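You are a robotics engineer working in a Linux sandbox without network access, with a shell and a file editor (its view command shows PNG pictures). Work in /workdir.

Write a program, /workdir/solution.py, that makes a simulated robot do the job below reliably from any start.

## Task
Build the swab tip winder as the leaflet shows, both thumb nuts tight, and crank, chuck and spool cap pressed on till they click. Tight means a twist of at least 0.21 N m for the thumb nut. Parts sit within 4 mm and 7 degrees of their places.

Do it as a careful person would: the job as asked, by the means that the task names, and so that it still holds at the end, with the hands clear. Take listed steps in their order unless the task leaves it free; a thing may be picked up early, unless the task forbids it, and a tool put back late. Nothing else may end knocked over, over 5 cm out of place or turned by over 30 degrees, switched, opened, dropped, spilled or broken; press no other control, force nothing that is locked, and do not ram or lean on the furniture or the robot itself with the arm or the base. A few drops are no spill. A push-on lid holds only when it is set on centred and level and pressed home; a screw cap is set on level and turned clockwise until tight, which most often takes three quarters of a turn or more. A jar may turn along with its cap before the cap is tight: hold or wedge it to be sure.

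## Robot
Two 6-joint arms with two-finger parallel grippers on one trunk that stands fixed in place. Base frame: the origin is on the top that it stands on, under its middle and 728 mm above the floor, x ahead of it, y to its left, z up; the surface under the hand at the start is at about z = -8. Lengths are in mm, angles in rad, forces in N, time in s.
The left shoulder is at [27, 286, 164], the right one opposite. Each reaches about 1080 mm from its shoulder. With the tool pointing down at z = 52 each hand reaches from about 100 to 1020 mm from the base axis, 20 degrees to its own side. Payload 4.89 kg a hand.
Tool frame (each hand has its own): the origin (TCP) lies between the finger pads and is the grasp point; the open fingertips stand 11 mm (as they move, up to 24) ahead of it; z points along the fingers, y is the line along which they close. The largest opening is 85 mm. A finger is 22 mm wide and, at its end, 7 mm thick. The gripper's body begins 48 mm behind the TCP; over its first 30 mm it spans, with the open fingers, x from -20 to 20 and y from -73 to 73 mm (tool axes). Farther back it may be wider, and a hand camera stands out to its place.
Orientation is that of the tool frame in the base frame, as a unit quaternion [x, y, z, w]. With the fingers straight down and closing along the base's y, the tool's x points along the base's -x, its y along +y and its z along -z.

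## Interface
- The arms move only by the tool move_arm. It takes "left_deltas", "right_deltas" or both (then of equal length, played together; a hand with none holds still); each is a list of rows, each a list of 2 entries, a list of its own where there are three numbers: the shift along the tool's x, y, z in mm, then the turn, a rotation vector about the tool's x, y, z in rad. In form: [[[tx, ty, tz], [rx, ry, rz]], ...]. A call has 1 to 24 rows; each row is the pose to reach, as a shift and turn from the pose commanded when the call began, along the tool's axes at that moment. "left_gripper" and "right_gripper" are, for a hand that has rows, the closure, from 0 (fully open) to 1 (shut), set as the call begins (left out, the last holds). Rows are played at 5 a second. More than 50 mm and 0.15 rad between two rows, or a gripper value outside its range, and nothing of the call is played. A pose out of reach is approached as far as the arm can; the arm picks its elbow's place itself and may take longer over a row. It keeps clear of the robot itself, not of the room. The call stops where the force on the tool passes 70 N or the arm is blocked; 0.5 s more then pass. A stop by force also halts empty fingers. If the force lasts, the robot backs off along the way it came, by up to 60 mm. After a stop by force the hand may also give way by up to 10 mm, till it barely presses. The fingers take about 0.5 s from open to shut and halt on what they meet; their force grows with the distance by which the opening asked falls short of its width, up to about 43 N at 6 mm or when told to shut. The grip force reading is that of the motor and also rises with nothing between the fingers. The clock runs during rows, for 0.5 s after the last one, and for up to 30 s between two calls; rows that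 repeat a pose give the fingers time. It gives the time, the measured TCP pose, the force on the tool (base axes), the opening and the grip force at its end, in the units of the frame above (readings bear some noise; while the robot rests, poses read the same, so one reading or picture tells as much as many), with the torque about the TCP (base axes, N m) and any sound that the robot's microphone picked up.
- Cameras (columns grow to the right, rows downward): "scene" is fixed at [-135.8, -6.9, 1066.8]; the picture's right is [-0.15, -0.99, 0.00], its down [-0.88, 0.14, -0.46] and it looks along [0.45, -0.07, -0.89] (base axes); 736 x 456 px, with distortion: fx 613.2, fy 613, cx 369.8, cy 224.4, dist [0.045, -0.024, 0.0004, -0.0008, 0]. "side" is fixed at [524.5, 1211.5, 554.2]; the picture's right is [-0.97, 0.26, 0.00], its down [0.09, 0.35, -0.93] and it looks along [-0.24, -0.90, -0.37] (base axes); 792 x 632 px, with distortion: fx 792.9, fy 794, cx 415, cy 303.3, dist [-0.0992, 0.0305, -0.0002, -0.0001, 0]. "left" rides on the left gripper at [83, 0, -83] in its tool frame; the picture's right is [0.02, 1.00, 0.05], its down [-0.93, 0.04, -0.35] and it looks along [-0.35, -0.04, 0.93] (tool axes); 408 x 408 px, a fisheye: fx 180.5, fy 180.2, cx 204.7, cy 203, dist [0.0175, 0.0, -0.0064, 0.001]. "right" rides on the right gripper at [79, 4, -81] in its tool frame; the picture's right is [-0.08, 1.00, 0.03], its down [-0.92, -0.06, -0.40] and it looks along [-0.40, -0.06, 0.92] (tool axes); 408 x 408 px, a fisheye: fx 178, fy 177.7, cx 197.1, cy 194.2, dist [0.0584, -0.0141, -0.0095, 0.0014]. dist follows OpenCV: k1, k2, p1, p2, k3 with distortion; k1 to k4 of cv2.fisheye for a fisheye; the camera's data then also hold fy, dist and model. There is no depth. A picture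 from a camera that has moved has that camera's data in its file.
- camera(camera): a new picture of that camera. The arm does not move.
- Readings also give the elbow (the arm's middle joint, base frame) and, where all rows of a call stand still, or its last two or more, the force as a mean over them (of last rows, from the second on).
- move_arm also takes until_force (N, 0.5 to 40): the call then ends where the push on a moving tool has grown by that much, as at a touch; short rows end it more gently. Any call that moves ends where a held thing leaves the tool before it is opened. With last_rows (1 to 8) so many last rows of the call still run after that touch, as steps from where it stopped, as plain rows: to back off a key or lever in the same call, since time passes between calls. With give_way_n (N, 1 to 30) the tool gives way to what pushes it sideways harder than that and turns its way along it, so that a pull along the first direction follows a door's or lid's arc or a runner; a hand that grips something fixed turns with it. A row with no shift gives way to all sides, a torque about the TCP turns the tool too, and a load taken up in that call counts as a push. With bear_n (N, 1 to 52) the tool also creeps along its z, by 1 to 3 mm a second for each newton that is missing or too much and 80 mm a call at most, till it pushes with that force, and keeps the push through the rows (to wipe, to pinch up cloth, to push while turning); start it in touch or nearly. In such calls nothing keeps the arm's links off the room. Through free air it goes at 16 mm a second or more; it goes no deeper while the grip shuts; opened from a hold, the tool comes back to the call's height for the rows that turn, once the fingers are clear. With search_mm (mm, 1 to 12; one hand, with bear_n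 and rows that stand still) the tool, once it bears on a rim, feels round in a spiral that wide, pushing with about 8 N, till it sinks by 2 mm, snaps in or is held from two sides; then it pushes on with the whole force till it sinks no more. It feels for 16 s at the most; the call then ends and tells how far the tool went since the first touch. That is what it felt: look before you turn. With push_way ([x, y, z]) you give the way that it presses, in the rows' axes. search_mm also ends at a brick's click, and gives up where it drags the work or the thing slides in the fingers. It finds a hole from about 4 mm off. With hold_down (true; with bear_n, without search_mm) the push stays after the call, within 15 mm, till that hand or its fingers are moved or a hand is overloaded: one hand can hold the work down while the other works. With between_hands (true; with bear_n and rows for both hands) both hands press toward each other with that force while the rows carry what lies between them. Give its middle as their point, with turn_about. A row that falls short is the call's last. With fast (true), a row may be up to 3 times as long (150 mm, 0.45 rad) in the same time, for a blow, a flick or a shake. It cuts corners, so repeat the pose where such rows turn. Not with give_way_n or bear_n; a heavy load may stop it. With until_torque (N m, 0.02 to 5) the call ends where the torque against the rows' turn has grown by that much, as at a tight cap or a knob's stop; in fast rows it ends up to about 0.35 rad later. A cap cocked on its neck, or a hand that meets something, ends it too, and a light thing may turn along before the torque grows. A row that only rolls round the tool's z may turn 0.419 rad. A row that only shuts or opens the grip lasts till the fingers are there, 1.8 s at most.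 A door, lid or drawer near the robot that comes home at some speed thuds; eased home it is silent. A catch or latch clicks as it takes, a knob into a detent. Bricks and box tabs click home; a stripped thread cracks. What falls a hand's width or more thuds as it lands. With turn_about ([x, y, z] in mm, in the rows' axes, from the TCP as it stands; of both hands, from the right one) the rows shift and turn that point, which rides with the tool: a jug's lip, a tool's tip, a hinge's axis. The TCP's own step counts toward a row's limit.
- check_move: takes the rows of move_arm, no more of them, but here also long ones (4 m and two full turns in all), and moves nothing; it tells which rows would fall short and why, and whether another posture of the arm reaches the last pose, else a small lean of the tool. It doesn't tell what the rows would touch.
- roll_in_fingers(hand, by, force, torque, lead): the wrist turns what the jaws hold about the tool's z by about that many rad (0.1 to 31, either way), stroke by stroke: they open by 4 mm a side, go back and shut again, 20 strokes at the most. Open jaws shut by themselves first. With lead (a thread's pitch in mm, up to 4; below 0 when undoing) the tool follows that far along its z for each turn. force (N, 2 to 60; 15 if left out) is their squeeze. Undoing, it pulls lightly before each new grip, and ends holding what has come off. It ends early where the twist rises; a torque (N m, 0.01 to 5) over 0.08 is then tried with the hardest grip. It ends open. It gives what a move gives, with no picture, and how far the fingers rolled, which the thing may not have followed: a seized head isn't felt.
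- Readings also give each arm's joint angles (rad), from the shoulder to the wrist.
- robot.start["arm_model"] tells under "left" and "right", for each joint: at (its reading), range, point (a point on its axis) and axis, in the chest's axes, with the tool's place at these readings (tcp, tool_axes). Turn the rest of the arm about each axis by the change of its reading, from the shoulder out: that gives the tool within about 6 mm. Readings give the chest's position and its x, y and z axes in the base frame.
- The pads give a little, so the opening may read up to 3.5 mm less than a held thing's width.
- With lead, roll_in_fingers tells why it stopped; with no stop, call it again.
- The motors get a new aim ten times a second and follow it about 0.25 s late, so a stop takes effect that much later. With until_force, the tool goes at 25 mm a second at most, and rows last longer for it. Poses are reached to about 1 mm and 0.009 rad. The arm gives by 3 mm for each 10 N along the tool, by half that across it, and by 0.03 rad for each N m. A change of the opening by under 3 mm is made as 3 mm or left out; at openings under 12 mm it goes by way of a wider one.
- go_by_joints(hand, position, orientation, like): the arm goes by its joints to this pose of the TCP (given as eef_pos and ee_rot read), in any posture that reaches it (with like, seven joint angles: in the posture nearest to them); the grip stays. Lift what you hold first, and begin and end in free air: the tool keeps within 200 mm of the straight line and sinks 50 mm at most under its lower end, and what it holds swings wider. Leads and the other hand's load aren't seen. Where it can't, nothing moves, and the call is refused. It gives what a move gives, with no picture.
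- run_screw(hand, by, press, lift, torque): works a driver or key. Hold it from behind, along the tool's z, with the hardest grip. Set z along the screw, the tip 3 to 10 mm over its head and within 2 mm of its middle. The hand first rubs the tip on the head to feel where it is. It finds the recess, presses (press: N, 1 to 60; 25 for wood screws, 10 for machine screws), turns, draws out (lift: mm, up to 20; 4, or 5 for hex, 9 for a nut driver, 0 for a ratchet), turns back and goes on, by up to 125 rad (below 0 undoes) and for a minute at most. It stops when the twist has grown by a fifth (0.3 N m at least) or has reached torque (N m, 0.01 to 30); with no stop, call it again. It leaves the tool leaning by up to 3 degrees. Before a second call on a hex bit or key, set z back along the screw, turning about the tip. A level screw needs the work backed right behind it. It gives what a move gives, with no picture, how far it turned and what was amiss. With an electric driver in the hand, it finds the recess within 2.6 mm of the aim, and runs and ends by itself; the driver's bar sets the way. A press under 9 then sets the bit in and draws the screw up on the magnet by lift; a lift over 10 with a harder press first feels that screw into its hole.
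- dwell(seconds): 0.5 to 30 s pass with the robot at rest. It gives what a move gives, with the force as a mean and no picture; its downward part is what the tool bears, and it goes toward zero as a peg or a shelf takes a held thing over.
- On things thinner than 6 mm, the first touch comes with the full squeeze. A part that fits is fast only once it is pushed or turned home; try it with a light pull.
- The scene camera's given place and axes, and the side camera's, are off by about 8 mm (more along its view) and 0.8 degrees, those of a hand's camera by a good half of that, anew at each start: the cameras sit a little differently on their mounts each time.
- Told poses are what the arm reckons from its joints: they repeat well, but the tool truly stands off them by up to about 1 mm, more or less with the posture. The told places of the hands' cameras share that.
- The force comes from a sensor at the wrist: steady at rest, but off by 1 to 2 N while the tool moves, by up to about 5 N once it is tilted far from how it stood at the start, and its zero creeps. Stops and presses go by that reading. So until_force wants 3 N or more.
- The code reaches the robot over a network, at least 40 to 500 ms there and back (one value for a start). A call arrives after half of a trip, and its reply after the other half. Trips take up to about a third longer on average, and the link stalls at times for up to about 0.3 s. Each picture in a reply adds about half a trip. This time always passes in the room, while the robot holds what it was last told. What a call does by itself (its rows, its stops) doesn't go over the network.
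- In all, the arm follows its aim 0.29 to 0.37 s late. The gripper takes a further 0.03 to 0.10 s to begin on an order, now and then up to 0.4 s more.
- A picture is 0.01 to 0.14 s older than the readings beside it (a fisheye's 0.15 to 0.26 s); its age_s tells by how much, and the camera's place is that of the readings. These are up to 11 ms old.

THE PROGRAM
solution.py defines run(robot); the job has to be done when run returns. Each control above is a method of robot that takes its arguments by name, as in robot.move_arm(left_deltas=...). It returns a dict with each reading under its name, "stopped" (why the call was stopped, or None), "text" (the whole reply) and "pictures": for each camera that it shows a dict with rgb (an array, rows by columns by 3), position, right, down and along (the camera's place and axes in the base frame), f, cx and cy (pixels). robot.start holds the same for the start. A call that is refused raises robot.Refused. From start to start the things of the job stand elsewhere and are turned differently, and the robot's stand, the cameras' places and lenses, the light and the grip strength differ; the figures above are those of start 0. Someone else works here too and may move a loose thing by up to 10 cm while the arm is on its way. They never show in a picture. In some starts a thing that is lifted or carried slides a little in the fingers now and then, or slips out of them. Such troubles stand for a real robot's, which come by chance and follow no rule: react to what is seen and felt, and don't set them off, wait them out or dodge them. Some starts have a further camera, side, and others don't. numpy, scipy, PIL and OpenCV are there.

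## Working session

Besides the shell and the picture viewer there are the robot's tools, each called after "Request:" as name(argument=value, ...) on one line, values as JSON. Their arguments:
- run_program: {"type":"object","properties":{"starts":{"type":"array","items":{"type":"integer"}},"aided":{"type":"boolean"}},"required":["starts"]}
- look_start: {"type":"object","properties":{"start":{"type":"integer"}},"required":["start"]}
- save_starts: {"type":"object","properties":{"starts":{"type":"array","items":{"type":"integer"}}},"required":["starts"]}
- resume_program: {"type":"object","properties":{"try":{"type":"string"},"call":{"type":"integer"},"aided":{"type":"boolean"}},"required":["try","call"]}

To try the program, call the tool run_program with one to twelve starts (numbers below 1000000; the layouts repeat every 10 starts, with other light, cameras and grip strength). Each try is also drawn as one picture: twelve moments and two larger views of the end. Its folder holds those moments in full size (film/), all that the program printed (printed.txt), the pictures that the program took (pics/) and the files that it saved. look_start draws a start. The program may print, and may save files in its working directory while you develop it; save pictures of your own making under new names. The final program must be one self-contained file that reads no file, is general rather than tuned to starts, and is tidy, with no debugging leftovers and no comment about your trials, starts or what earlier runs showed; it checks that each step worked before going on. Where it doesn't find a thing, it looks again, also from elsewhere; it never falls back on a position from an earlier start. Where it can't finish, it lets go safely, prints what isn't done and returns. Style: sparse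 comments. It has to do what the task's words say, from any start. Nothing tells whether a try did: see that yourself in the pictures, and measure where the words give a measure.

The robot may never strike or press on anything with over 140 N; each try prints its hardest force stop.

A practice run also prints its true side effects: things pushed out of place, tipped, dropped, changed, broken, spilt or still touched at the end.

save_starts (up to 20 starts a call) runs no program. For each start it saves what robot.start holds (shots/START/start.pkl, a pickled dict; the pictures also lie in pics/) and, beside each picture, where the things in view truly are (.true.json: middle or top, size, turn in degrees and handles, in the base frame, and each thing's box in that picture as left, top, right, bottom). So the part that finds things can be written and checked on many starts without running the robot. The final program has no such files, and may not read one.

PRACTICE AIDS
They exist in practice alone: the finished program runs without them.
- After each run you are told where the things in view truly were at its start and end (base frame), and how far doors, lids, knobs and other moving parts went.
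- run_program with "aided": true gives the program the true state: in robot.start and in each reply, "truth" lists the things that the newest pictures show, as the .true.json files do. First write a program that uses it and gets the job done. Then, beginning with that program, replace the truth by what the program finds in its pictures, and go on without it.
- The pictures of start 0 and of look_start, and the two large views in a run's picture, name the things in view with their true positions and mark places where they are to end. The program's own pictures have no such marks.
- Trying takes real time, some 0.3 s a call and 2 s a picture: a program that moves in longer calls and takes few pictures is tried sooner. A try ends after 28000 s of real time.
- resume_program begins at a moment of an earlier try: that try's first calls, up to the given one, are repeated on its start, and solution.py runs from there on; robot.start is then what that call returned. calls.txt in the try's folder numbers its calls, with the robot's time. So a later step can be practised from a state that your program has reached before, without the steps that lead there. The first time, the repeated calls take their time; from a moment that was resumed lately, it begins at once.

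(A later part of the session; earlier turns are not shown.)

```bash
cd /workdir/dev; cat src/d_view.py src/e_rig.py
```

```text
# ---------------------------------------------------------------- pictures

def hand_blocks(width):
    """Corners of the convex blocks that make up the gripper, in the tool frame."""
    tip, y = tip_reach(width), width / 2
    outlines = [(11.0, [(y, tip), (y + 7.5, tip), (y + 14, tip - 38), (y, tip - 38)]),
                (14.0, [(y + 1, tip - 37), (y + 16, tip - 37), (y + 32, tip - 49), (y + 30, tip - 57), (y + 3, tip - 51)]),
                (20.0, [(y + 1, tip - 43), (y + 30, tip - 54), (min(74, y + 54), -74), (66, -95), (8, -85)])]
    blocks = [[(sx * x, sy * a, b) for a, b in outline for sx in (-1, 1)] for x, outline in outlines for sy in (-1, 1)]
    palm = list(itertools.product((-20, 20), (-38, 38), [-60])) + list(itertools.product((-38, 38), (-42, 42), [-72, -140]))
    return [np.array(b, float) for b in blocks + [palm]]


def wire(corners, count):
    a, b = np.triu_indices(len(corners), 1)
    return np.linspace(corners[a], corners[b], count).reshape(-1, 3)


class Mount:
    """Where a hand camera is told to sit on the tool, and the measured correction to that."""

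    def __init__(self, told):
        self.told, self.count, self.fix = told, 1, np.eye(4)

    def note(self, told):
        self.count += 1
        change = inv(self.told) @ told
        self.told = self.told @ pose(change[:3, 3] / self.count, rotvec(change) / self.count)


def camera_frame(picture):
    return frame(picture["position"], picture["right"], picture["along"])


# Middle and half range of each hue against the board, in the plane of log(red / green) and log(yellow / blue).
HUES = {"yellow": (1.45, 0.42), "orange": (0.91, 0.42), "red": (0.42, 0.48), "pink": (0.03, 0.55), "purple": (-0.9, 0.42),
        "blue": (-1.95, 0.42)}
TONES = [*HUES, "black"]
PALE = 0.125


def chroma(image):
    r, g, b = np.moveaxis(2 * np.log(image + 1e-3), -1, 0)
    return r - g + 1j * ((r + g) / 2 - b)


def blur(image, sigma):
    return cv2.GaussianBlur(image.astype(np.float32), (0, 0), sigma)


class View:
    """One picture of a hand's fisheye camera."""

    def __init__(self, picture, hand, mount, width):
        self.hand, self.mount, self.rgb = hand, mount, np.ascontiguousarray(picture["rgb"], np.uint8)
        self.told = camera_frame(picture)
        self.tool = self.told @ inv(mount.told)
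        self.focal = np.array([picture["f"], picture.get("fy", picture["f"])])
        self.centre = np.array([picture["cx"], picture["cy"]])
        self.dist = picture["dist"]
        self.image = 22 * np.sqrt(blur(self.rgb, 0.7) + 12)
        rows, columns = self.rgb.shape[:2]
        self.free = np.zeros((rows, columns), np.float32)
        cv2.circle(self.free, tuple(int(c) for c in self.centre), min(rows, columns) // 2 - 5, 1, -1)
        self.free[[0, 1, 2, -3, -2, -1]] = self.free[:, [0, 1, 2, -3, -2, -1]] = 0
        for block in hand_blocks(width):
            self.cover(apply(self.tool, wire(block, 5)))

    @property
    def frame(self):
        return self.told @ self.mount.fix

    @property
    def eye(self):
        return self.frame[:3, 3]

    def project(self, points, nudge=np.eye(4)):
        P = apply(inv(self.frame @ nudge), points)
        r = np.hypot(P[..., 0], P[..., 1]) + 1e-9
        off = np.minimum(np.arctan2(r, P[..., 2]), 1.45)
        bent = off * np.polyval([*self.dist[3::-1], 1], off * off)
        return P[..., :2] * (bent / r)[..., None] * self.focal + self.centre

    def cover(self, points):
        """Marks the picture as hidden behind a convex body."""
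        outline = cv2.convexHull(self.project(points).round().astype(np.int32))
        cv2.fillConvexPoly(self.free, outline, 0)
        cv2.polylines(self.free, [outline], True, 0, 5)

    @cached_property
    def tones(self):
        """How much each pixel looks like each of the kit's colours, from 0 (not at all) to 200."""
        tint, table = chroma(self.image) - self.mount.board, self.mount.table - self.mount.board
        on_board = cv2.fillPoly(np.zeros(tint.shape, np.uint8), [self.project(self.mount.rim).round().astype(np.int32)], 1)
        background = table * np.clip((tint / table).real, -0.1 / abs(table), np.where(on_board, min(1.1, 0.2 / abs(table)), 1.1))
        vivid = (np.abs(tint - background) - PALE) / 0.08
        layers = [np.minimum(vivid, (half - np.abs(np.angle(tint) - hue)) / 0.1) for hue, half in HUES.values()]
        light = self.image.max(2) ** 2
        around = (blur(light * self.free, 28) + 1) / (blur(self.free, 28) + 1e-4)
        glare = (self.rgb[..., 0] > 245) & (light > 1.4 * around)
        layers = [np.where(glare, np.maximum(layer, -0.2), layer) for layer in layers]
        layers.append(np.minimum((np.log(around / light) - 0.6) / 0.25, 1 - vivid))
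        return (100 * np.clip(np.dstack(layers) + 1, 0, 2)).astype(np.uint8)

    def without(self, points):
        """The same picture with these points of other things blanked out."""
        twin, marks = copy.copy(self), np.ones_like(self.free)
        columns, rows = np.clip(self.project(points).round().astype(int), 0, np.subtract(marks.shape[::-1], 1)).T
        marks[rows, columns] = 0
        twin.tones, twin.free = self.tones, self.free * cv2.erode(marks, np.ones((5, 5)))
        return twin


def sample(image, pixels, how=cv2.INTER_LINEAR):
    count = pixels.size // 2
    rows = np.zeros((count // 64 + 1, 64, 2), np.float32)
    rows.reshape(-1, 2)[:count] = pixels.reshape(-1, 2)
    return cv2.remap(image, rows, None, how).reshape(len(rows) * 64, -1)[:count].reshape(pixels.shape[:-1] + image.shape[2:])


def match_edges(view, points, tangents, reach):
    """Looks across each projected edge point for the colour step; gives pixels, normals, offsets and weights."""
    pixels = view.project(points)
    along = unit(view.project(points + 0.3 * tangents) - pixels)
    across = np.column_stack([-along[:, 1], along[:, 0]])
    steps = np.arange(-reach - 1, reach + 1.01, 0.25)
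    profile = sample(view.image, pixels[:, None] + steps[:, None] * across[:, None], cv2.INTER_CUBIC)
    slope, steps = norm(profile[:, 6:] - profile[:, :-6]), steps[4:-4]
    before, at, after = slope[:, :-2], slope[:, 1:-1], slope[:, 2:]
    score = (at > before) * (at >= after) * at * np.exp(-0.5 * (steps / reach) ** 2)
    best = np.arange(len(points)), score.argmax(1)
    bend = np.maximum(2 * at[best] - before[best] - after[best], 1e-3)
    offset = steps[best[1]] + 0.125 * np.clip((after[best] - before[best]) / bend, -1, 1)
    free = sample(view.free, pixels) > 0.99
    return pixels, across, offset, np.clip((score[best] - 4) / 22, 0, 1) * free, free


def scaled(T, scale):
    return T @ np.diag([scale, scale, scale, 1])


def fit_edges(views, shape, T, scale, slack, reaches=(5, 3.5, 2.5, 2, 1.5), mount=None, axes=np.eye(3)):
    """Refines a pose by its edges; slack gives the leeway of shift, turn (both along axes) and relative size.

    With a mount, the camera's place on the tool is refined too. Returns pose, scale and the share of edges found.
    """
    slack = np.array([*slack] + ([5, 5, 5, 0.015, 0.015, 0.015] if mount else []))
    used = np.flatnonzero(slack)
    total, share = np.zeros(len(used)), 0.0

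    def stepped(x):
        step = np.zeros(13)
        step[used] = x * slack[used]
        middle, size = apply(T, scale * shape.middle), scale * (1 + step[6])
        moved = pose(axes @ step[:3]) @ turned(T, axes @ step[3:6], middle) @ pose((scale - size) * shape.middle)
        return moved, size, pose(step[7:10], step[10:])

    for reach in reaches:
        rows, wanted = [], 1e-9
        trials = [stepped(1e-3 * e) for e in np.eye(len(used))]
        for view in views:
            points, tangents, trust = shape.edges(apply(inv(scaled(T, scale)), view.eye))
            pixels, across, offset, weight, free = match_edges(view, apply(T, scale * points), tangents @ T[:3, :3].T, reach)
            slopes = [1e3 * np.sum((view.project(apply(M, s * points), nudge) - pixels) * across, 1) for M, s, nudge in trials]
            rows.append(np.column_stack([offset, weight * trust, *slopes]))
            wanted += trust @ free
        rows = np.concatenate(rows)
        offset, weight, J = rows[:, 0], rows[:, 1], rows[:, 2:]
        x = np.zeros(len(used))
        for width in np.geomspace(reach, max(reach / 3.5, 0.6), 6):
            w = weight / (1 + ((offset - J @ x) / width) ** 2) ** 2
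            x = np.linalg.solve(J.T @ (J * w[:, None]) + np.eye(len(x)), J.T @ (w * offset) - total)
        total += x
        T, scale, nudge = stepped(x)
        if mount:
            mount.fix = mount.fix @ nudge
        share = weight @ np.exp(-0.5 * ((offset - J @ x) / 0.7) ** 2) / wanted
    return T, scale, share


# ---------------------------------------------------------------- keeping clear

def beads(a, b, radius, count):
    centres = np.moveaxis(np.linspace(a, b, count), 0, -2)
    return np.concatenate([centres, np.full(centres.shape[:-1] + (1,), radius)], -1)


def arm_balls(hand, Q, width=85.0):
    """Balls (x, y, z, radius) round the upper arm, forearm, wrist and hand, with the robot's own margins."""
    side, elbow, wrist, out, x, z, tcp = chain(Q)
    y, tip = np.cross(z, x), tcp + (tip_reach(width) - 6) * z
    knuckle, finger = (min(57, 40 + width / 4)) * y, (width / 2 + 5) * y
    groups = [[beads(ARM_ROOT + 70 * side, ARM_ROOT + 146 * side, 79, 3),
               beads(ARM_ROOT + 138 * side, elbow + 138 * side, 56, 10),
               beads(elbow + 27 * side, elbow + 147 * side, 85, 3)],
              [beads(elbow + 7 * side, wrist + 7 * side, 48, 9)],
              [beads(wrist - 11 * side, wrist + 127 * side, 53, 4),
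               beads(wrist + 134 * side, wrist + 134 * side + 111 * out, 47, 4)],
              [beads(tcp - 262 * z, tcp - 110 * z, 46, 6),
               beads(tcp - 100 * z + 60 * x, tcp - 94 * z + 87 * x, 18, 2),
               beads(tcp - 100 * z - 27 * x, tcp - 81 * z - 25 * x, 33, 2),
               beads(tcp - 52 * z - knuckle, tcp - 52 * z + knuckle, 25, 5),
               beads(tip - finger, tip + finger, 10, 2)]]
    return [np.concatenate(g, 1) * np.append(MIRROR[hand], 1) for g in groups]


TRUNK = np.concatenate([beads((60, y, 23), (60, y, 23), 102, 1) for y in (-420, 420)]
                       + [beads((60, y, 64), (60, y, 195), 74, 5) for y in (-420, 420)]
                       + [beads((56, y, 98), (-20, y, 98), 17, 5) for y in (-10, 10)]
                       + [beads((0, 0, 0), (0, 0, 35), 54, 2), beads((48, 0, 85), (-110, 0, 85), 20, 8),
                          beads((-20, 0, 100), (-160, 0, 750), 29, 26), beads((-110, -40, 860), (-110, 40, 860), 90, 2)])


def ball_gap(moving, fixed):
    gaps = cdist(moving[..., :3].reshape(-1, 3), fixed[:, :3]) - fixed[:, 3]
    return (gaps.min(1).reshape(moving.shape[:2]) - moving[..., 3]).min(1)


@lru_cache(maxsize=None)
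def hand_points(width):
    """Points all over the fingers, the camera and the box opposite to it, in the tool frame."""
    blocks = hand_blocks(width)
    boxes = [np.array(list(itertools.product(*sides)), float)
             for sides in (((64, 104), (-22, 22), (-112, -74)), ((-58, -30), (-24, 24), (-120, -76)))]
    points = np.concatenate([wire(b, 9 if k < 2 else 4) for k, b in enumerate(blocks + boxes)])
    return np.unique(points.round(1), axis=0)


class Relief:
    """Height map of whatever stands on the table."""
    LOW, CELL, SIZE = np.array([-250.0, -800]), 2.0, (520, 800)

    def __init__(self, heights):
        self.heights, self.grown = heights, {}

    @classmethod
    def cells(cls, points):
        index = np.clip(((points[..., :2] - cls.LOW) / cls.CELL).round().astype(int), 0, np.subtract(cls.SIZE, 1))
        return index[..., 0], index[..., 1]

    @classmethod
    def grid(cls, z=0.0):
        x, y = np.indices(cls.SIZE) * cls.CELL + cls.LOW[:, None, None]
        return np.stack([x, y, z + 0 * x], -1)

    def plus(self, clouds):
        heights = np.full(self.SIZE, -99, np.float32)
        for points in clouds:
            np.maximum.at(heights, self.cells(points), points[:, 2].astype(np.float32))
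        return Relief(np.maximum(self.heights, cv2.morphologyEx(heights, cv2.MORPH_CLOSE, np.ones((3, 3)))))

    def at(self, points, margin=0):
        """The greatest height within the margin round each point; with a negative margin, the least."""
        if margin not in self.grown:
            disc = cv2.getStructuringElement(cv2.MORPH_ELLIPSE if margin < 20 else cv2.MORPH_RECT, (2 * int(abs(margin) / self.CELL) + 1,) * 2)
            self.grown[margin] = (cv2.dilate if margin > 0 else cv2.erode)(self.heights, disc)
        return self.grown[margin][self.cells(np.asarray(points))]

    def gap(self, points, margin=0):
        return (points[..., 2] - self.at(points, margin)).min(-1)


# ---------------------------------------------------------------- the robot

ROWS = 22


class Rig:
    """Readings, pictures and collision-free moves."""

    def __init__(self, robot):
        self.robot, self.now = robot, dict(robot.start)
        self.mounts = {h: Mount(inv(self.tool(h)) @ camera_frame(robot.start["pictures"][h])) for h in HANDS}
        self.bench, self.snaps = None, 0
        self.random = np.random.default_rng(0)

    def tool(self, hand):
        return pose(self.now[hand + "_eef_pos"], Rotation.from_quat(self.now[hand + "_ee_rot"]).as_rotvec())

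    def joints(self, hand):
        return np.delete(self.now[hand + "_joint angles"], 2)

    def width(self, hand):
        return float(np.clip(self.now[hand + "_grip_width"], 0, 85))

    def force(self, hand):
        return np.array(self.now[hand + "_force"])

    def call(self, name, **arguments):
        try:
            reply = getattr(self.robot, name)(**arguments)
        except self.robot.Refused as refusal:
            raise Failed(f"{name} was refused: {refusal}") from refusal
        self.now.update(reply)
        self.snaps += bool(re.search("heard.*(snap|click)", reply["text"]))
        return reply

    def look(self, hand):
        picture = self.call("camera", camera=hand)["pictures"][hand]
        self.mounts[hand].note(inv(self.tool(hand)) @ camera_frame(picture))
        view = View(picture, hand, self.mounts[hand], self.width(hand))
        balls = [TRUNK, self.balls(OTHER[hand]), arm_balls(hand, self.joints(hand))[0][0]]
        for *centre, radius in np.concatenate(balls):
            sight = centre - view.eye
            if angle(sight, view.frame[:3, 2]) < 1.15 + np.arctan2(radius, norm(sight)):
                size = np.tan(np.arcsin(min(0.9, 0.88 * radius / norm(sight)))) * norm(sight)
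                view.cover(apply(frame(centre, (0.3, 0.5, 0.8), sight), ring(size, 0, 16)[0]))
        return view

    def balls(self, hand, q=None):
        return np.concatenate(arm_balls(hand, self.joints(hand) if q is None else q), 1)[0]

    @staticmethod
    def rows(start, poses):
        return [[D[:3, 3].tolist(), rotvec(D).tolist()] for D in inv(start) @ np.array(poses)]

    def reachable(self, hand, poses):
        return "fall short" not in self.call("check_move", **{hand + "_deltas": self.rows(self.tool(hand), poses)})["text"]

    def play(self, hand, poses, width=None, **options):
        start = self.tool(hand)
        if width is not None:
            options[hand + "_gripper"] = float(np.clip(1 - width / 85, 0, 1))
        for k in range(0, len(poses), ROWS):
            reply = self.call("move_arm", **{hand + "_deltas": self.rows(start, poses[k:k + ROWS])}, **options)
            start = poses[k:k + ROWS][-1]
            if reply["stopped"] or norm(self.tool(hand)[:3, 3] - start[:3, 3]) > 25:
                break
        return reply

    def line(self, hand, goal, step=45.0, hold=1, **options):
        return self.play(hand, between(self.tool(hand), goal, step) + [goal] * hold, **options)

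    def grip(self, hand, width):
        return self.play(hand, [self.tool(hand)] * 2, width=width)

    def room_gap(self, balls):
        """Distance from the walls, the shelves and the leaflet's corner behind the board."""
        if self.bench is None:
            return np.full(balls.shape[:-1], np.inf)
        x, y, z = np.moveaxis(apply(inv(self.bench), balls[..., :3]), -1, 0)
        leaflet = np.maximum(0.9 * (205 - y) + 0.42 * z, np.maximum(130 - x, z - 250))
        clutter = np.maximum(225 - y, z - 110)
        shelves = np.maximum(200 - y, 640 - z)
        return np.minimum.reduce([628 - x, 440 - y, leaflet, clutter, shelves, 700 - balls[..., 1], balls[..., 0] + 330]) \
            - 0.85 * balls[..., 3]

    def arm_gap(self, hand, Q, other=None, width=85.0):
        """Least clearance of the arm from the robot and the room, for rows of joint angles."""
        upper, fore, wrist, tool = arm_balls(hand, Q, width)
        whole = np.concatenate([upper, fore, wrist, tool], 1)
        own, outer = np.concatenate([upper, fore[:, :-1]], 1)[:, :, None], tool[:, None, 1:]
        gaps = [self.room_gap(whole).min(1), ball_gap(whole[:, 6:], TRUNK),
                (norm(own[..., :3] - outer[..., :3]) - own[..., 3] - outer[..., 3]).min((1, 2)),
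                (wrist[..., 2] - 130).min(1)]
        if other is not None:
            gaps.append(ball_gap(whole, other))
        return np.min(gaps, 0)

    def route(self, hand, start, goal, cargo, relief, tries):
        """Joint angles along a clear way between two sets of them, or None; detours grow as two random trees."""
        other, width = self.balls(OTHER[hand]) + (0, 0, 0, 12), self.width(hand)
        spare = self.arm_gap(hand, [start, goal], other, width) - 1

        def clear(a, b):
            Q = np.linspace(a, b, 2 + int(np.abs(b - a).max() / 0.04))
            poses = tool_pose(hand, Q)
            needed = np.minimum(np.clip(spare.min(), 3, 10), (spare + 25 * cdist(Q, [start, goal])).min(1))
            return (poses[:, 2, 2].max() < -0.2 and np.all(self.arm_gap(hand, Q, other, width) >= needed)
                    and relief.gap(apply(poses, cargo), 16).min() > 10)

        if clear(start, goal):
            return [start, goal]
        trees = [[start]], [[goal]]
        for k in range(tries):
            via = (start + goal) / 2 + self.random.normal(size=6) * (0.2 + 0.9 * k / tries) * [1, 0.7, 1, 0.3, 0.3, 0.8]
            via[3] += (via - (start + goal) / 2)[1:3].sum()
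            way = min(trees[k % 2], key=lambda w: norm(w[-1] - via))
            via = np.clip(way[-1] + (via - way[-1]) * min(1, 0.6 / norm(via - way[-1])), JOINT_LOW + 0.05, JOINT_HIGH - 0.05)
            if clear(way[-1], via):
                trees[k % 2].append(way + [via])
                rest = min(trees[1 - k % 2], key=lambda w: norm(w[-1] - via))
                if clear(via, rest[-1]):
                    way, short = (way + [via] + rest[::-1])[::1 - 2 * (k % 2)], [start]
                    while len(way) > 1:
                        way = way[next(n for n in range(len(way) - 1, 0, -1) if n == 1 or clear(way[0], way[n])):]
                        short.append(way[0])
                    return short
        return None

    def ways(self, hand, goal, relief, cargo, floors):
        """Rows of tool poses that lead up, across and down to the goal, with the cargo clear of everything."""
        other = self.balls(OTHER[hand])
        for floor, tries in [(floor, 0) for floor in floors] + [(80, 150), (0, 600), (0, 600)]:
            start = self.tool(hand)
            ends = [raised(T, max(0, 14 - relief.gap(apply(T, cargo), 16), floor - apply(T, cargo)[:, 2].min())) for T in (start, goal)]
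            up, down = between(start, ends[0]), between(ends[1], goal)
            Q = joints_for(hand, [start, *up, ends[1], *down], 0.09)
            if np.isnan(Q).any():
                continue
            rising, sinking = np.split(self.arm_gap(hand, Q, other, self.width(hand)), [1 + len(up)])
            free = rising.min() > min(0, rising[0]) - 2 - tries / 60 and sinking.min() > 0
            way = free and self.route(hand, Q[len(up)], Q[1 + len(up)], cargo, relief, tries)
            if way:
                rows = up + ends[:1] if ends[0][2, 3] > start[2, 3] + 1 else []
                for a, b in zip(way, way[1:]):
                    rows += thin(tool_pose(hand, np.linspace(a, b, 2 + int(np.abs(b - a).max() / 0.01)))) + [tool_pose(hand, b)]
                yield rows + (ends[1:] + down + [goal] if ends[1][2, 3] > goal[2, 3] + 1 else [])

    def rise(self, hand, relief, load=()):
        """Goes straight up till the hand can open wide and its load is clear."""
        cargo = np.concatenate([hand_points(round(self.width(hand))), hand_points(85), np.reshape(load, (-1, 3))])
        lack = 10 - relief.gap(apply(self.tool(hand), cargo), 16)
        if lack > 2:
            self.line(hand, raised(self.tool(hand), lack), 25, hold=0)

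    def travel(self, hand, goal, relief, load=(), width=None):
        widths = {round(self.width(hand)), round(width or self.width(hand))}
        cargo = sparse(np.concatenate([hand_points(w) for w in widths] + [np.reshape(load, (-1, 3))]), 9)
        if max(widths) > min(widths) + 2:
            self.rise(hand, relief)
        floors = (30, 55, 80, 105, 135, 170) if len(load) else (80, 105, 55, 135, 30, 170)
        for rows in self.ways(hand, goal, relief, cargo, floors):
            while rows and self.reachable(hand, rows[:ROWS]):
                if self.play(hand, rows[:ROWS], width=width)["stopped"]:
                    raise Failed(f"the {hand} hand was stopped on its way")
                rows = rows[ROWS:]
            if not rows and norm(self.tool(hand)[:3, 3] - goal[:3, 3]) < 7:
                return
        raise Failed(f"no clear way for the {hand} hand")


def sparse(points, cell):
    """One point of each cell, the foremost along z."""
    points = points[np.argsort(-points[:, 2])]
    return points[np.unique((points / cell).round(), axis=0, return_index=True)[1]]


def thin(poses):
    """Keeps as few poses of a dense path as the rows of a move allow."""
    kept = [poses[0]]
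    for T, following in zip(poses[1:], poses[2:]):
        if norm((following - kept[-1])[:3, 3]) > 46 or np.sum((following * kept[-1])[:3, :3]) < 1 + 2 * np.cos(0.135):
            kept.append(T)
    return kept[1:] + [poses[-1]]
```

```bash
cd /workdir/dev; cat src/f_bench.py
```

```text
# ---------------------------------------------------------------- the bench

PARKS = [np.array([q0, q1, q2, q1 + q2, PI / 2, 0.0]) for q0, q1, q2 in
         ((0.1, -0.2, 1.5), (-0.15, -0.45, 1.7), (0.1, -0.3, 0.95), (-0.5, -0.4, 1.7), (0.7, -0.2, 0.55), (1.3, -0.08, 0.35),
          (-0.6, -0.2, 0.45), (1.9, -0.05, 0.3), (-1.2, -0.25, 0.4), (2.4, -0.05, 0.35))]

# Ways to look at a point: distance, elevation, lean of the tool.
CLOSE = ((135, 0.85, 0.6), (150, 1.15, 0.3), (170, 1.3, 0), (190, 1.75, -0.4), (215, 0.85, 0.4))
HIGH = ((225, PI / 2, -0.2), (240, 1.25, 0), (270, 1.0, 0.2))
ROUND = ((-2.3, 200, 1.45, 0), (-1.5, 215, 1.75, -0.3), (-0.9, 165, 1.05, 0.55), (0, 150, 1.3, 0.55),
         (0, 190, 1.5, 0), (0.9, 165, 1.05, 0.55), (1.5, 190, 1.45, 0), (2.3, 200, 1.2, 0.25))
SURVEY = np.array([(0, 140), (140, 110), (270, 110), (400, 110), (400, -90), (270, -90), (140, -110), (0, -130),
                   (-140, -110), (-270, -90), (-400, -90), (-400, 110), (-270, 110), (-140, 110)])


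def on_feet(points):
    return (np.abs(points[..., 0] - ARM_ROOT[0]) < 95) & (np.abs(np.abs(points[..., 1]) + ARM_ROOT[1]) < 95)


class Part:
    def __init__(self, kind, pose):
        self.kind, self.pose, self.last_seen = kind, pose, pose[:3, 3]
        self.seated = self.caught = self.doubtful = False


class Bench:
    """What is known of the plate, the board and the parts."""

    def __init__(self, rig):
        self.rig, self.scale = rig, 1.0
        self.parks, self.parts, self.phantoms, self.snags = {}, [], [], []
        self.ground = Relief(np.full(Relief.SIZE, 85, np.float32))

    def spot_plate(self, view):
        """Finds the green plate in one picture; gives pose, scale and the share of its edges found."""
        grid = Relief.grid(22.0)
        pixels = view.project(grid)
        r, g, b = np.moveaxis(2 * np.log(sample(view.image, pixels) + 1), -1, 0)
        seen = sample(view.free, pixels) > 0.5
        green = g - 0.9 * r - 0.1 * b
        outlines = []
        for lead in (0.08, 0.13, 0.2, 0.3, 0.42):
            mask = ndimage.binary_opening(seen & (green > np.median(green[seen]) + lead), iterations=3)
            outlines += cv2.findContours(mask.astype(np.uint8), cv2.RETR_EXTERNAL, cv2.CHAIN_APPROX_NONE)[0]
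        best = None, 1.0, 0.0
        for outline in outlines:
            centre, size, turn = cv2.minAreaRect(grid[outline[:, 0, 1], outline[:, 0, 0], :2].astype(np.float32))
            if 180 < max(size) < 290 and 90 < min(size) < 175:
                for flip in (0, PI):
                    T = pose((*centre, 22), (0, 0, np.radians(turn) + (size[1] > size[0]) * PI / 2 + flip))
                    found = fit_edges([view], PLATE, T, max(size) / 243, (9, 9, 0, 0, 0, 0.1, 0.06))
                    best = max(best, found, key=lambda f: f[2])
        return best

    def find_plate(self):
        rig = self.rig
        for hand in HANDS:
            rig.line(hand, raised(rig.tool(hand), max(0, 340 - rig.tool(hand)[2, 3])), hold=0)
            rig.line(hand, downward(MIRROR[hand] * (340, -270, 340), 0))
        for hand, x, y in (("left", 320, 60), ("right", 320, -60), ("left", 380, 130), ("right", 380, -130), ("left", 250, 0)):
            home = rig.tool(hand)
            rig.line(hand, downward((x, y, 220), 0), hold=2)
            T, self.scale, share = self.spot_plate(rig.look(hand))
            if share > 0.5:
                rig.bench = T
                self.parks = {h: [q for q in PARKS if rig.arm_gap(h, q)[0] > 3] for h in HANDS}
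                return
            rig.line(hand, home)
        raise Failed("the winder's base was not found")

    def elbow_room(self, hand, poses, width=85.0):
        """The arm's clearance at each pose with the other arm at its best parking place; below 0 where out of reach."""
        Q = joints_for(hand, poses)
        room = np.full(len(Q), -1.0)
        todo = np.flatnonzero(~np.isnan(Q[:, 0]))
        alone = room.copy()
        if len(todo):
            limits = 200 * np.minimum(Q[todo] - JOINT_LOW, JOINT_HIGH - Q[todo]).min(1)
            alone[todo] = np.minimum(self.rig.arm_gap(hand, Q[todo], None, width), limits)
        for k, park in enumerate(self.parks[OTHER[hand]]):
            cap = 60 if k == 0 else 40 - 2 * k
            todo = todo[room[todo] < np.minimum(alone[todo], cap)]
            if len(todo):
                gaps = ball_gap(np.concatenate(arm_balls(hand, Q[todo], width), 1), self.rig.balls(OTHER[hand], park))
                room[todo] = np.maximum(room[todo], np.minimum(np.minimum(gaps, alone[todo]), cap))
        return room

    def make_way(self, hand, poses):
        """Parks the other arm so that this one can take all the poses and rise from them."""
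        rig, other = self.rig, OTHER[hand]
        Q = joints_for(hand, np.concatenate([raised(np.array(poses), dz) for dz in (0, 40, 80, 120)]))
        Q, now = np.vstack([Q[~np.isnan(Q[:, 0])], rig.joints(hand)]), rig.joints(other)
        balls = np.concatenate(arm_balls(hand, Q), 1)
        for park in sorted(self.parks[other], key=lambda q: 4 * np.abs(q - now).max() - min(60, ball_gap(balls, rig.balls(other, q)).min())):
            with contextlib.suppress(Failed):
                if np.abs(park - rig.joints(other)).max() > 0.05:
                    rig.travel(other, tool_pose(other, park), self.relief())
                return

    def aim(self, hand, target, distance, yaw, elevation, lean):
        """Tool pose that has the camera look along yaw at the target."""
        eye = target + distance * (np.sin(elevation) * EZ - np.cos(elevation) * level(yaw))
        return downward(eye, yaw, lean) @ pose(-self.rig.mounts[hand].told[:3, 3])

    def circle_plate(self, hand):
        middle, views = self.rig.bench[:3, 3], []
        outward = heading(middle - ARM_ROOT * MIRROR[hand])
        for turn, distance, elevation, lean in ROUND:
            T = self.aim(hand, middle, distance, outward - turn * MIRROR[hand][1], elevation, lean)
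            T = raised(T, max(0, 15 - self.ground.gap(apply(T, hand_points(85)))))
            if self.elbow_room(hand, [T])[0] > 8:
                views += self.shoot(hand, T, self.ground)
        if len(views) < 3:
            raise Failed(f"the {hand} hand could not get round the base")
        return views

    def calibrate(self):
        """Measures the plate, the kit's scale and the hand cameras' true places together; gives the pictures."""
        rig, plates = self.rig, []
        rounds = [self.circle_plate(hand) for hand in HANDS]
        fits = [fit_edges(views, PLATE, rig.bench, self.scale, (9, 9, 12, 0, 0, 0.1, 0.06), (12, 9, 6, 4, 3, 2, 1.5), views[0].mount)
                for views in rounds]
        self.scale = np.mean([scale for _, scale, _ in fits])
        for views, (T, _, _) in zip(rounds, fits):
            T, _, share = fit_edges(views, PLATE, T, self.scale, (9, 9, 12, 0.01, 0.01, 0.1), (2, 1.5, 1.5), views[0].mount)
            if share < 0.45:
                raise Failed("the cameras could not be calibrated on the base")
            plates.append(T)
        mean = np.mean(plates, 0)
        rig.bench = self.plate = frame(mean[:3, 3], mean[:3, 0], EZ)
        self.lay_ground()
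        for views in rounds:
            self.learn_tints(views)
        return rounds[0] + rounds[1]

    def track_plate(self, views):
        """Follows the plate, which lies loose, and what sits on it; tells whether it was seen."""
        views = [view.without(self.speckle(self.parts)[0]) for view in views]
        T, _, share = fit_edges(views, PLATE, self.plate, self.scale, (3, 3, 0, 0, 0, 0.03), (6, 4, 2.5, 1.5))
        if share > 0.4:
            self.move_plate(T)
        return share > 0.4

    def regain_plate(self):
        views = self.overlook(self.plate[:3, 3] + ring(50, 0, 3)[0])
        T, _, share = max(map(self.spot_plate, views), key=lambda found: found[2], default=(None, 1, 0))
        if share > 0.25:
            along = T[:3, 0] * np.sign(T[:3, 0] @ self.plate[:3, 0])
            self.move_plate(frame((*T[:2, 3], self.plate[2, 3]), along, EZ))
            self.track_plate(views)

    def move_plate(self, T):
        for part in self.parts:
            if part.seated:
                part.pose = T @ inv(self.plate) @ part.pose
        self.plate = T
        self.lay_ground()

    def seat(self, step):
        return self.plate @ pose(self.scale * step.place, step.yaw * EZ)

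    def learn_tints(self, views):
        grid = Relief.grid(self.ground.heights)[::3, ::3].reshape(-1, 3)
        grid = grid[self.in_reach(grid)]
        tints = []
        for height in (self.board, self.table):
            points = grid[np.abs(grid[:, 2] - height) < 1]
            pixels = [view.project(points[norm(points - view.eye) < 400]) for view in views]
            seen = np.concatenate([sample(v.image, p)[sample(v.free, p) > 0.99] for v, p in zip(views, pixels)])
            unclipped = chroma(seen[seen.max(1) <= np.quantile(seen.max(1), 0.6)])
            tints.append(complex(np.median(unclipped.real), np.median(unclipped.imag)))
        mount, corners = views[0].mount, np.where([(0, 0, 1), (1, 0, 1), (1, 1, 1), (0, 1, 1)], BOARD_HIGH - (6, 6, 0), BOARD_LOW + 6)
        mount.board, mount.table = tints
        mount.rim = apply(scaled(self.rig.bench, self.scale), np.linspace(corners, np.roll(corners, -1, 0), 40, axis=1).reshape(-1, 3))

    def in_reach(self, points):
        """Whether points lie on the stretch of table where parts are looked for."""
        x, y, _ = np.moveaxis(apply(inv(self.rig.bench), points), -1, 0)
        robot = (norm(points[..., :2]) < 66) | on_feet(points)
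        return (np.abs(x) < 560) & (y > -300) & (y < np.where(x > 110, 210, 260)) & ~robot

    def lay_ground(self):
        M = scaled(self.rig.bench, self.scale)
        grid = Relief.grid(M[2, 3])
        local = apply(inv(M), grid)[..., :2]
        self.table, self.board = M[2, 3] + self.scale * BOARD_LOW[2], M[2, 3] + self.scale * BOARD_HIGH[2]
        heights = np.where(np.all((local > BOARD_LOW[:2]) & (local < BOARD_HIGH[:2]), -1), self.board, self.table)
        heights = np.where(on_feet(grid), np.maximum(heights, 0), heights)
        plate = scaled(self.plate, self.scale)
        self.floor = Relief(heights.astype(np.float32)).plus([apply(plate, PLATE.hull)])
        for x, y, radius in HOLES:
            self.floor.heights[norm(grid - apply(plate, (x, y, 0))) < radius - 2] -= 11 * self.scale
        self.ground = self.floor.plus([apply(plate, POSTS.hull), apply(M, HOLDERS.hull)])

    def cloud(self, part):
        return apply(scaled(part.pose, self.scale), part.kind.shape.hull)

    def middle(self, part):
        return apply(part.pose, self.scale * part.kind.shape.middle)

    def speckle(self, parts):
        """Points all over these parts, and their colours."""
        return (np.concatenate([np.zeros((0, 3))] + [apply(p.pose, self.scale * p.kind.shape.points) for p in parts]),
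                np.concatenate([np.zeros(0, str)] + [p.kind.shape.colours for p in parts]))

    def relief(self, without=None):
        return self.ground.plus([self.cloud(p) for p in self.parts if p is not without])

    def stances(self, hand, target, styles, relief):
        """Tool poses from which the camera can look at the target, the lines of sight and the arm's clearance."""
        poses = np.array([self.aim(hand, target, distance, yaw, elevation, lean)
                          for distance, elevation, lean in styles for yaw in np.arange(20) * PI / 10])
        poses[:, 2, 3] += np.maximum(0, 15 - relief.gap(apply(poses, hand_points(85)), 16))
        room = self.elbow_room(hand, poses)
        sights = apply(poses, self.rig.mounts[hand].told[None, :3, 3])[:, 0] - target
        fine = (room > 8) & (ball_gap(beads(target + 0.2 * sights, target + sights, 8, 8), TRUNK) > 0)
        return poses[fine], sights[fine], room[fine]

    def handiest(self, target, styles=CLOSE):
        return max(HANDS, key=lambda hand: min(self.stances(hand, target, styles, self.ground)[2].sum() / len(styles), 400)
                   - 0.1 * norm(target - ARM_ROOT * MIRROR[hand]))

    def shoot(self, hand, T, relief):
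        """A list with the picture from that pose, empty if the hand cannot get there."""
        try:
            self.make_way(hand, [T])
            self.rig.travel(hand, T, relief, width=85)
        except Failed:
            return []
        return [self.rig.look(hand)]

    def overlook(self, targets):
        """Pictures from high over each target, whatever may stand there."""
        rig, views = self.rig, []
        roof = Relief(np.maximum(self.relief().heights, np.float32(self.board + 85)))
        hands = [self.handiest(target, HIGH[:2]) for target in targets]
        for hand, target in sorted(zip(hands, targets), key=lambda pair: pair[0] != hands[0]):
            poses, sights, room = self.stances(hand, target, HIGH, roof)
            effort = np.abs(joints_for(hand, poses) - rig.joints(hand)).max(1)
            for k in np.argsort(0.5 * effort + norm(sights) / 20 - room / 60)[:1]:
                views += self.shoot(hand, poses[k], roof)
        return views

    def close_ups(self, hand, target, count, taken=(EZ,)):
        """Pictures of the target from directions as far apart, and from those taken, as the arm allows."""
        relief, taken, chosen = self.relief(), list(taken), []
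        poses, sights, room = self.stances(hand, target, CLOSE, relief)
        blocked = relief.gap(target + unit(sights)[:, None] * np.arange(40, 120, 4)[:, None], 6) < 0
        for _ in range(min(count, len(poses))):
            k = np.argmax(np.minimum(cdist(unit(sights), unit(taken)).min(1), 0.9) - norm(sights) / 250 + room / 300 - blocked / 2)
            chosen.append(poses[k])
            taken.append(sights[k])
        chosen.sort(key=lambda T: np.abs(joints_for(hand, T) - self.rig.joints(hand)).max())
        return [view for T in chosen for view in self.shoot(hand, T, relief)]

    def survey(self, scatter=0.0):
        spots = np.column_stack([SURVEY + scatter * self.rig.random.normal(size=SURVEY.shape), np.full(len(SURVEY), BOARD_HIGH[2])])
        return self.overlook(apply(self.rig.bench, spots))
```

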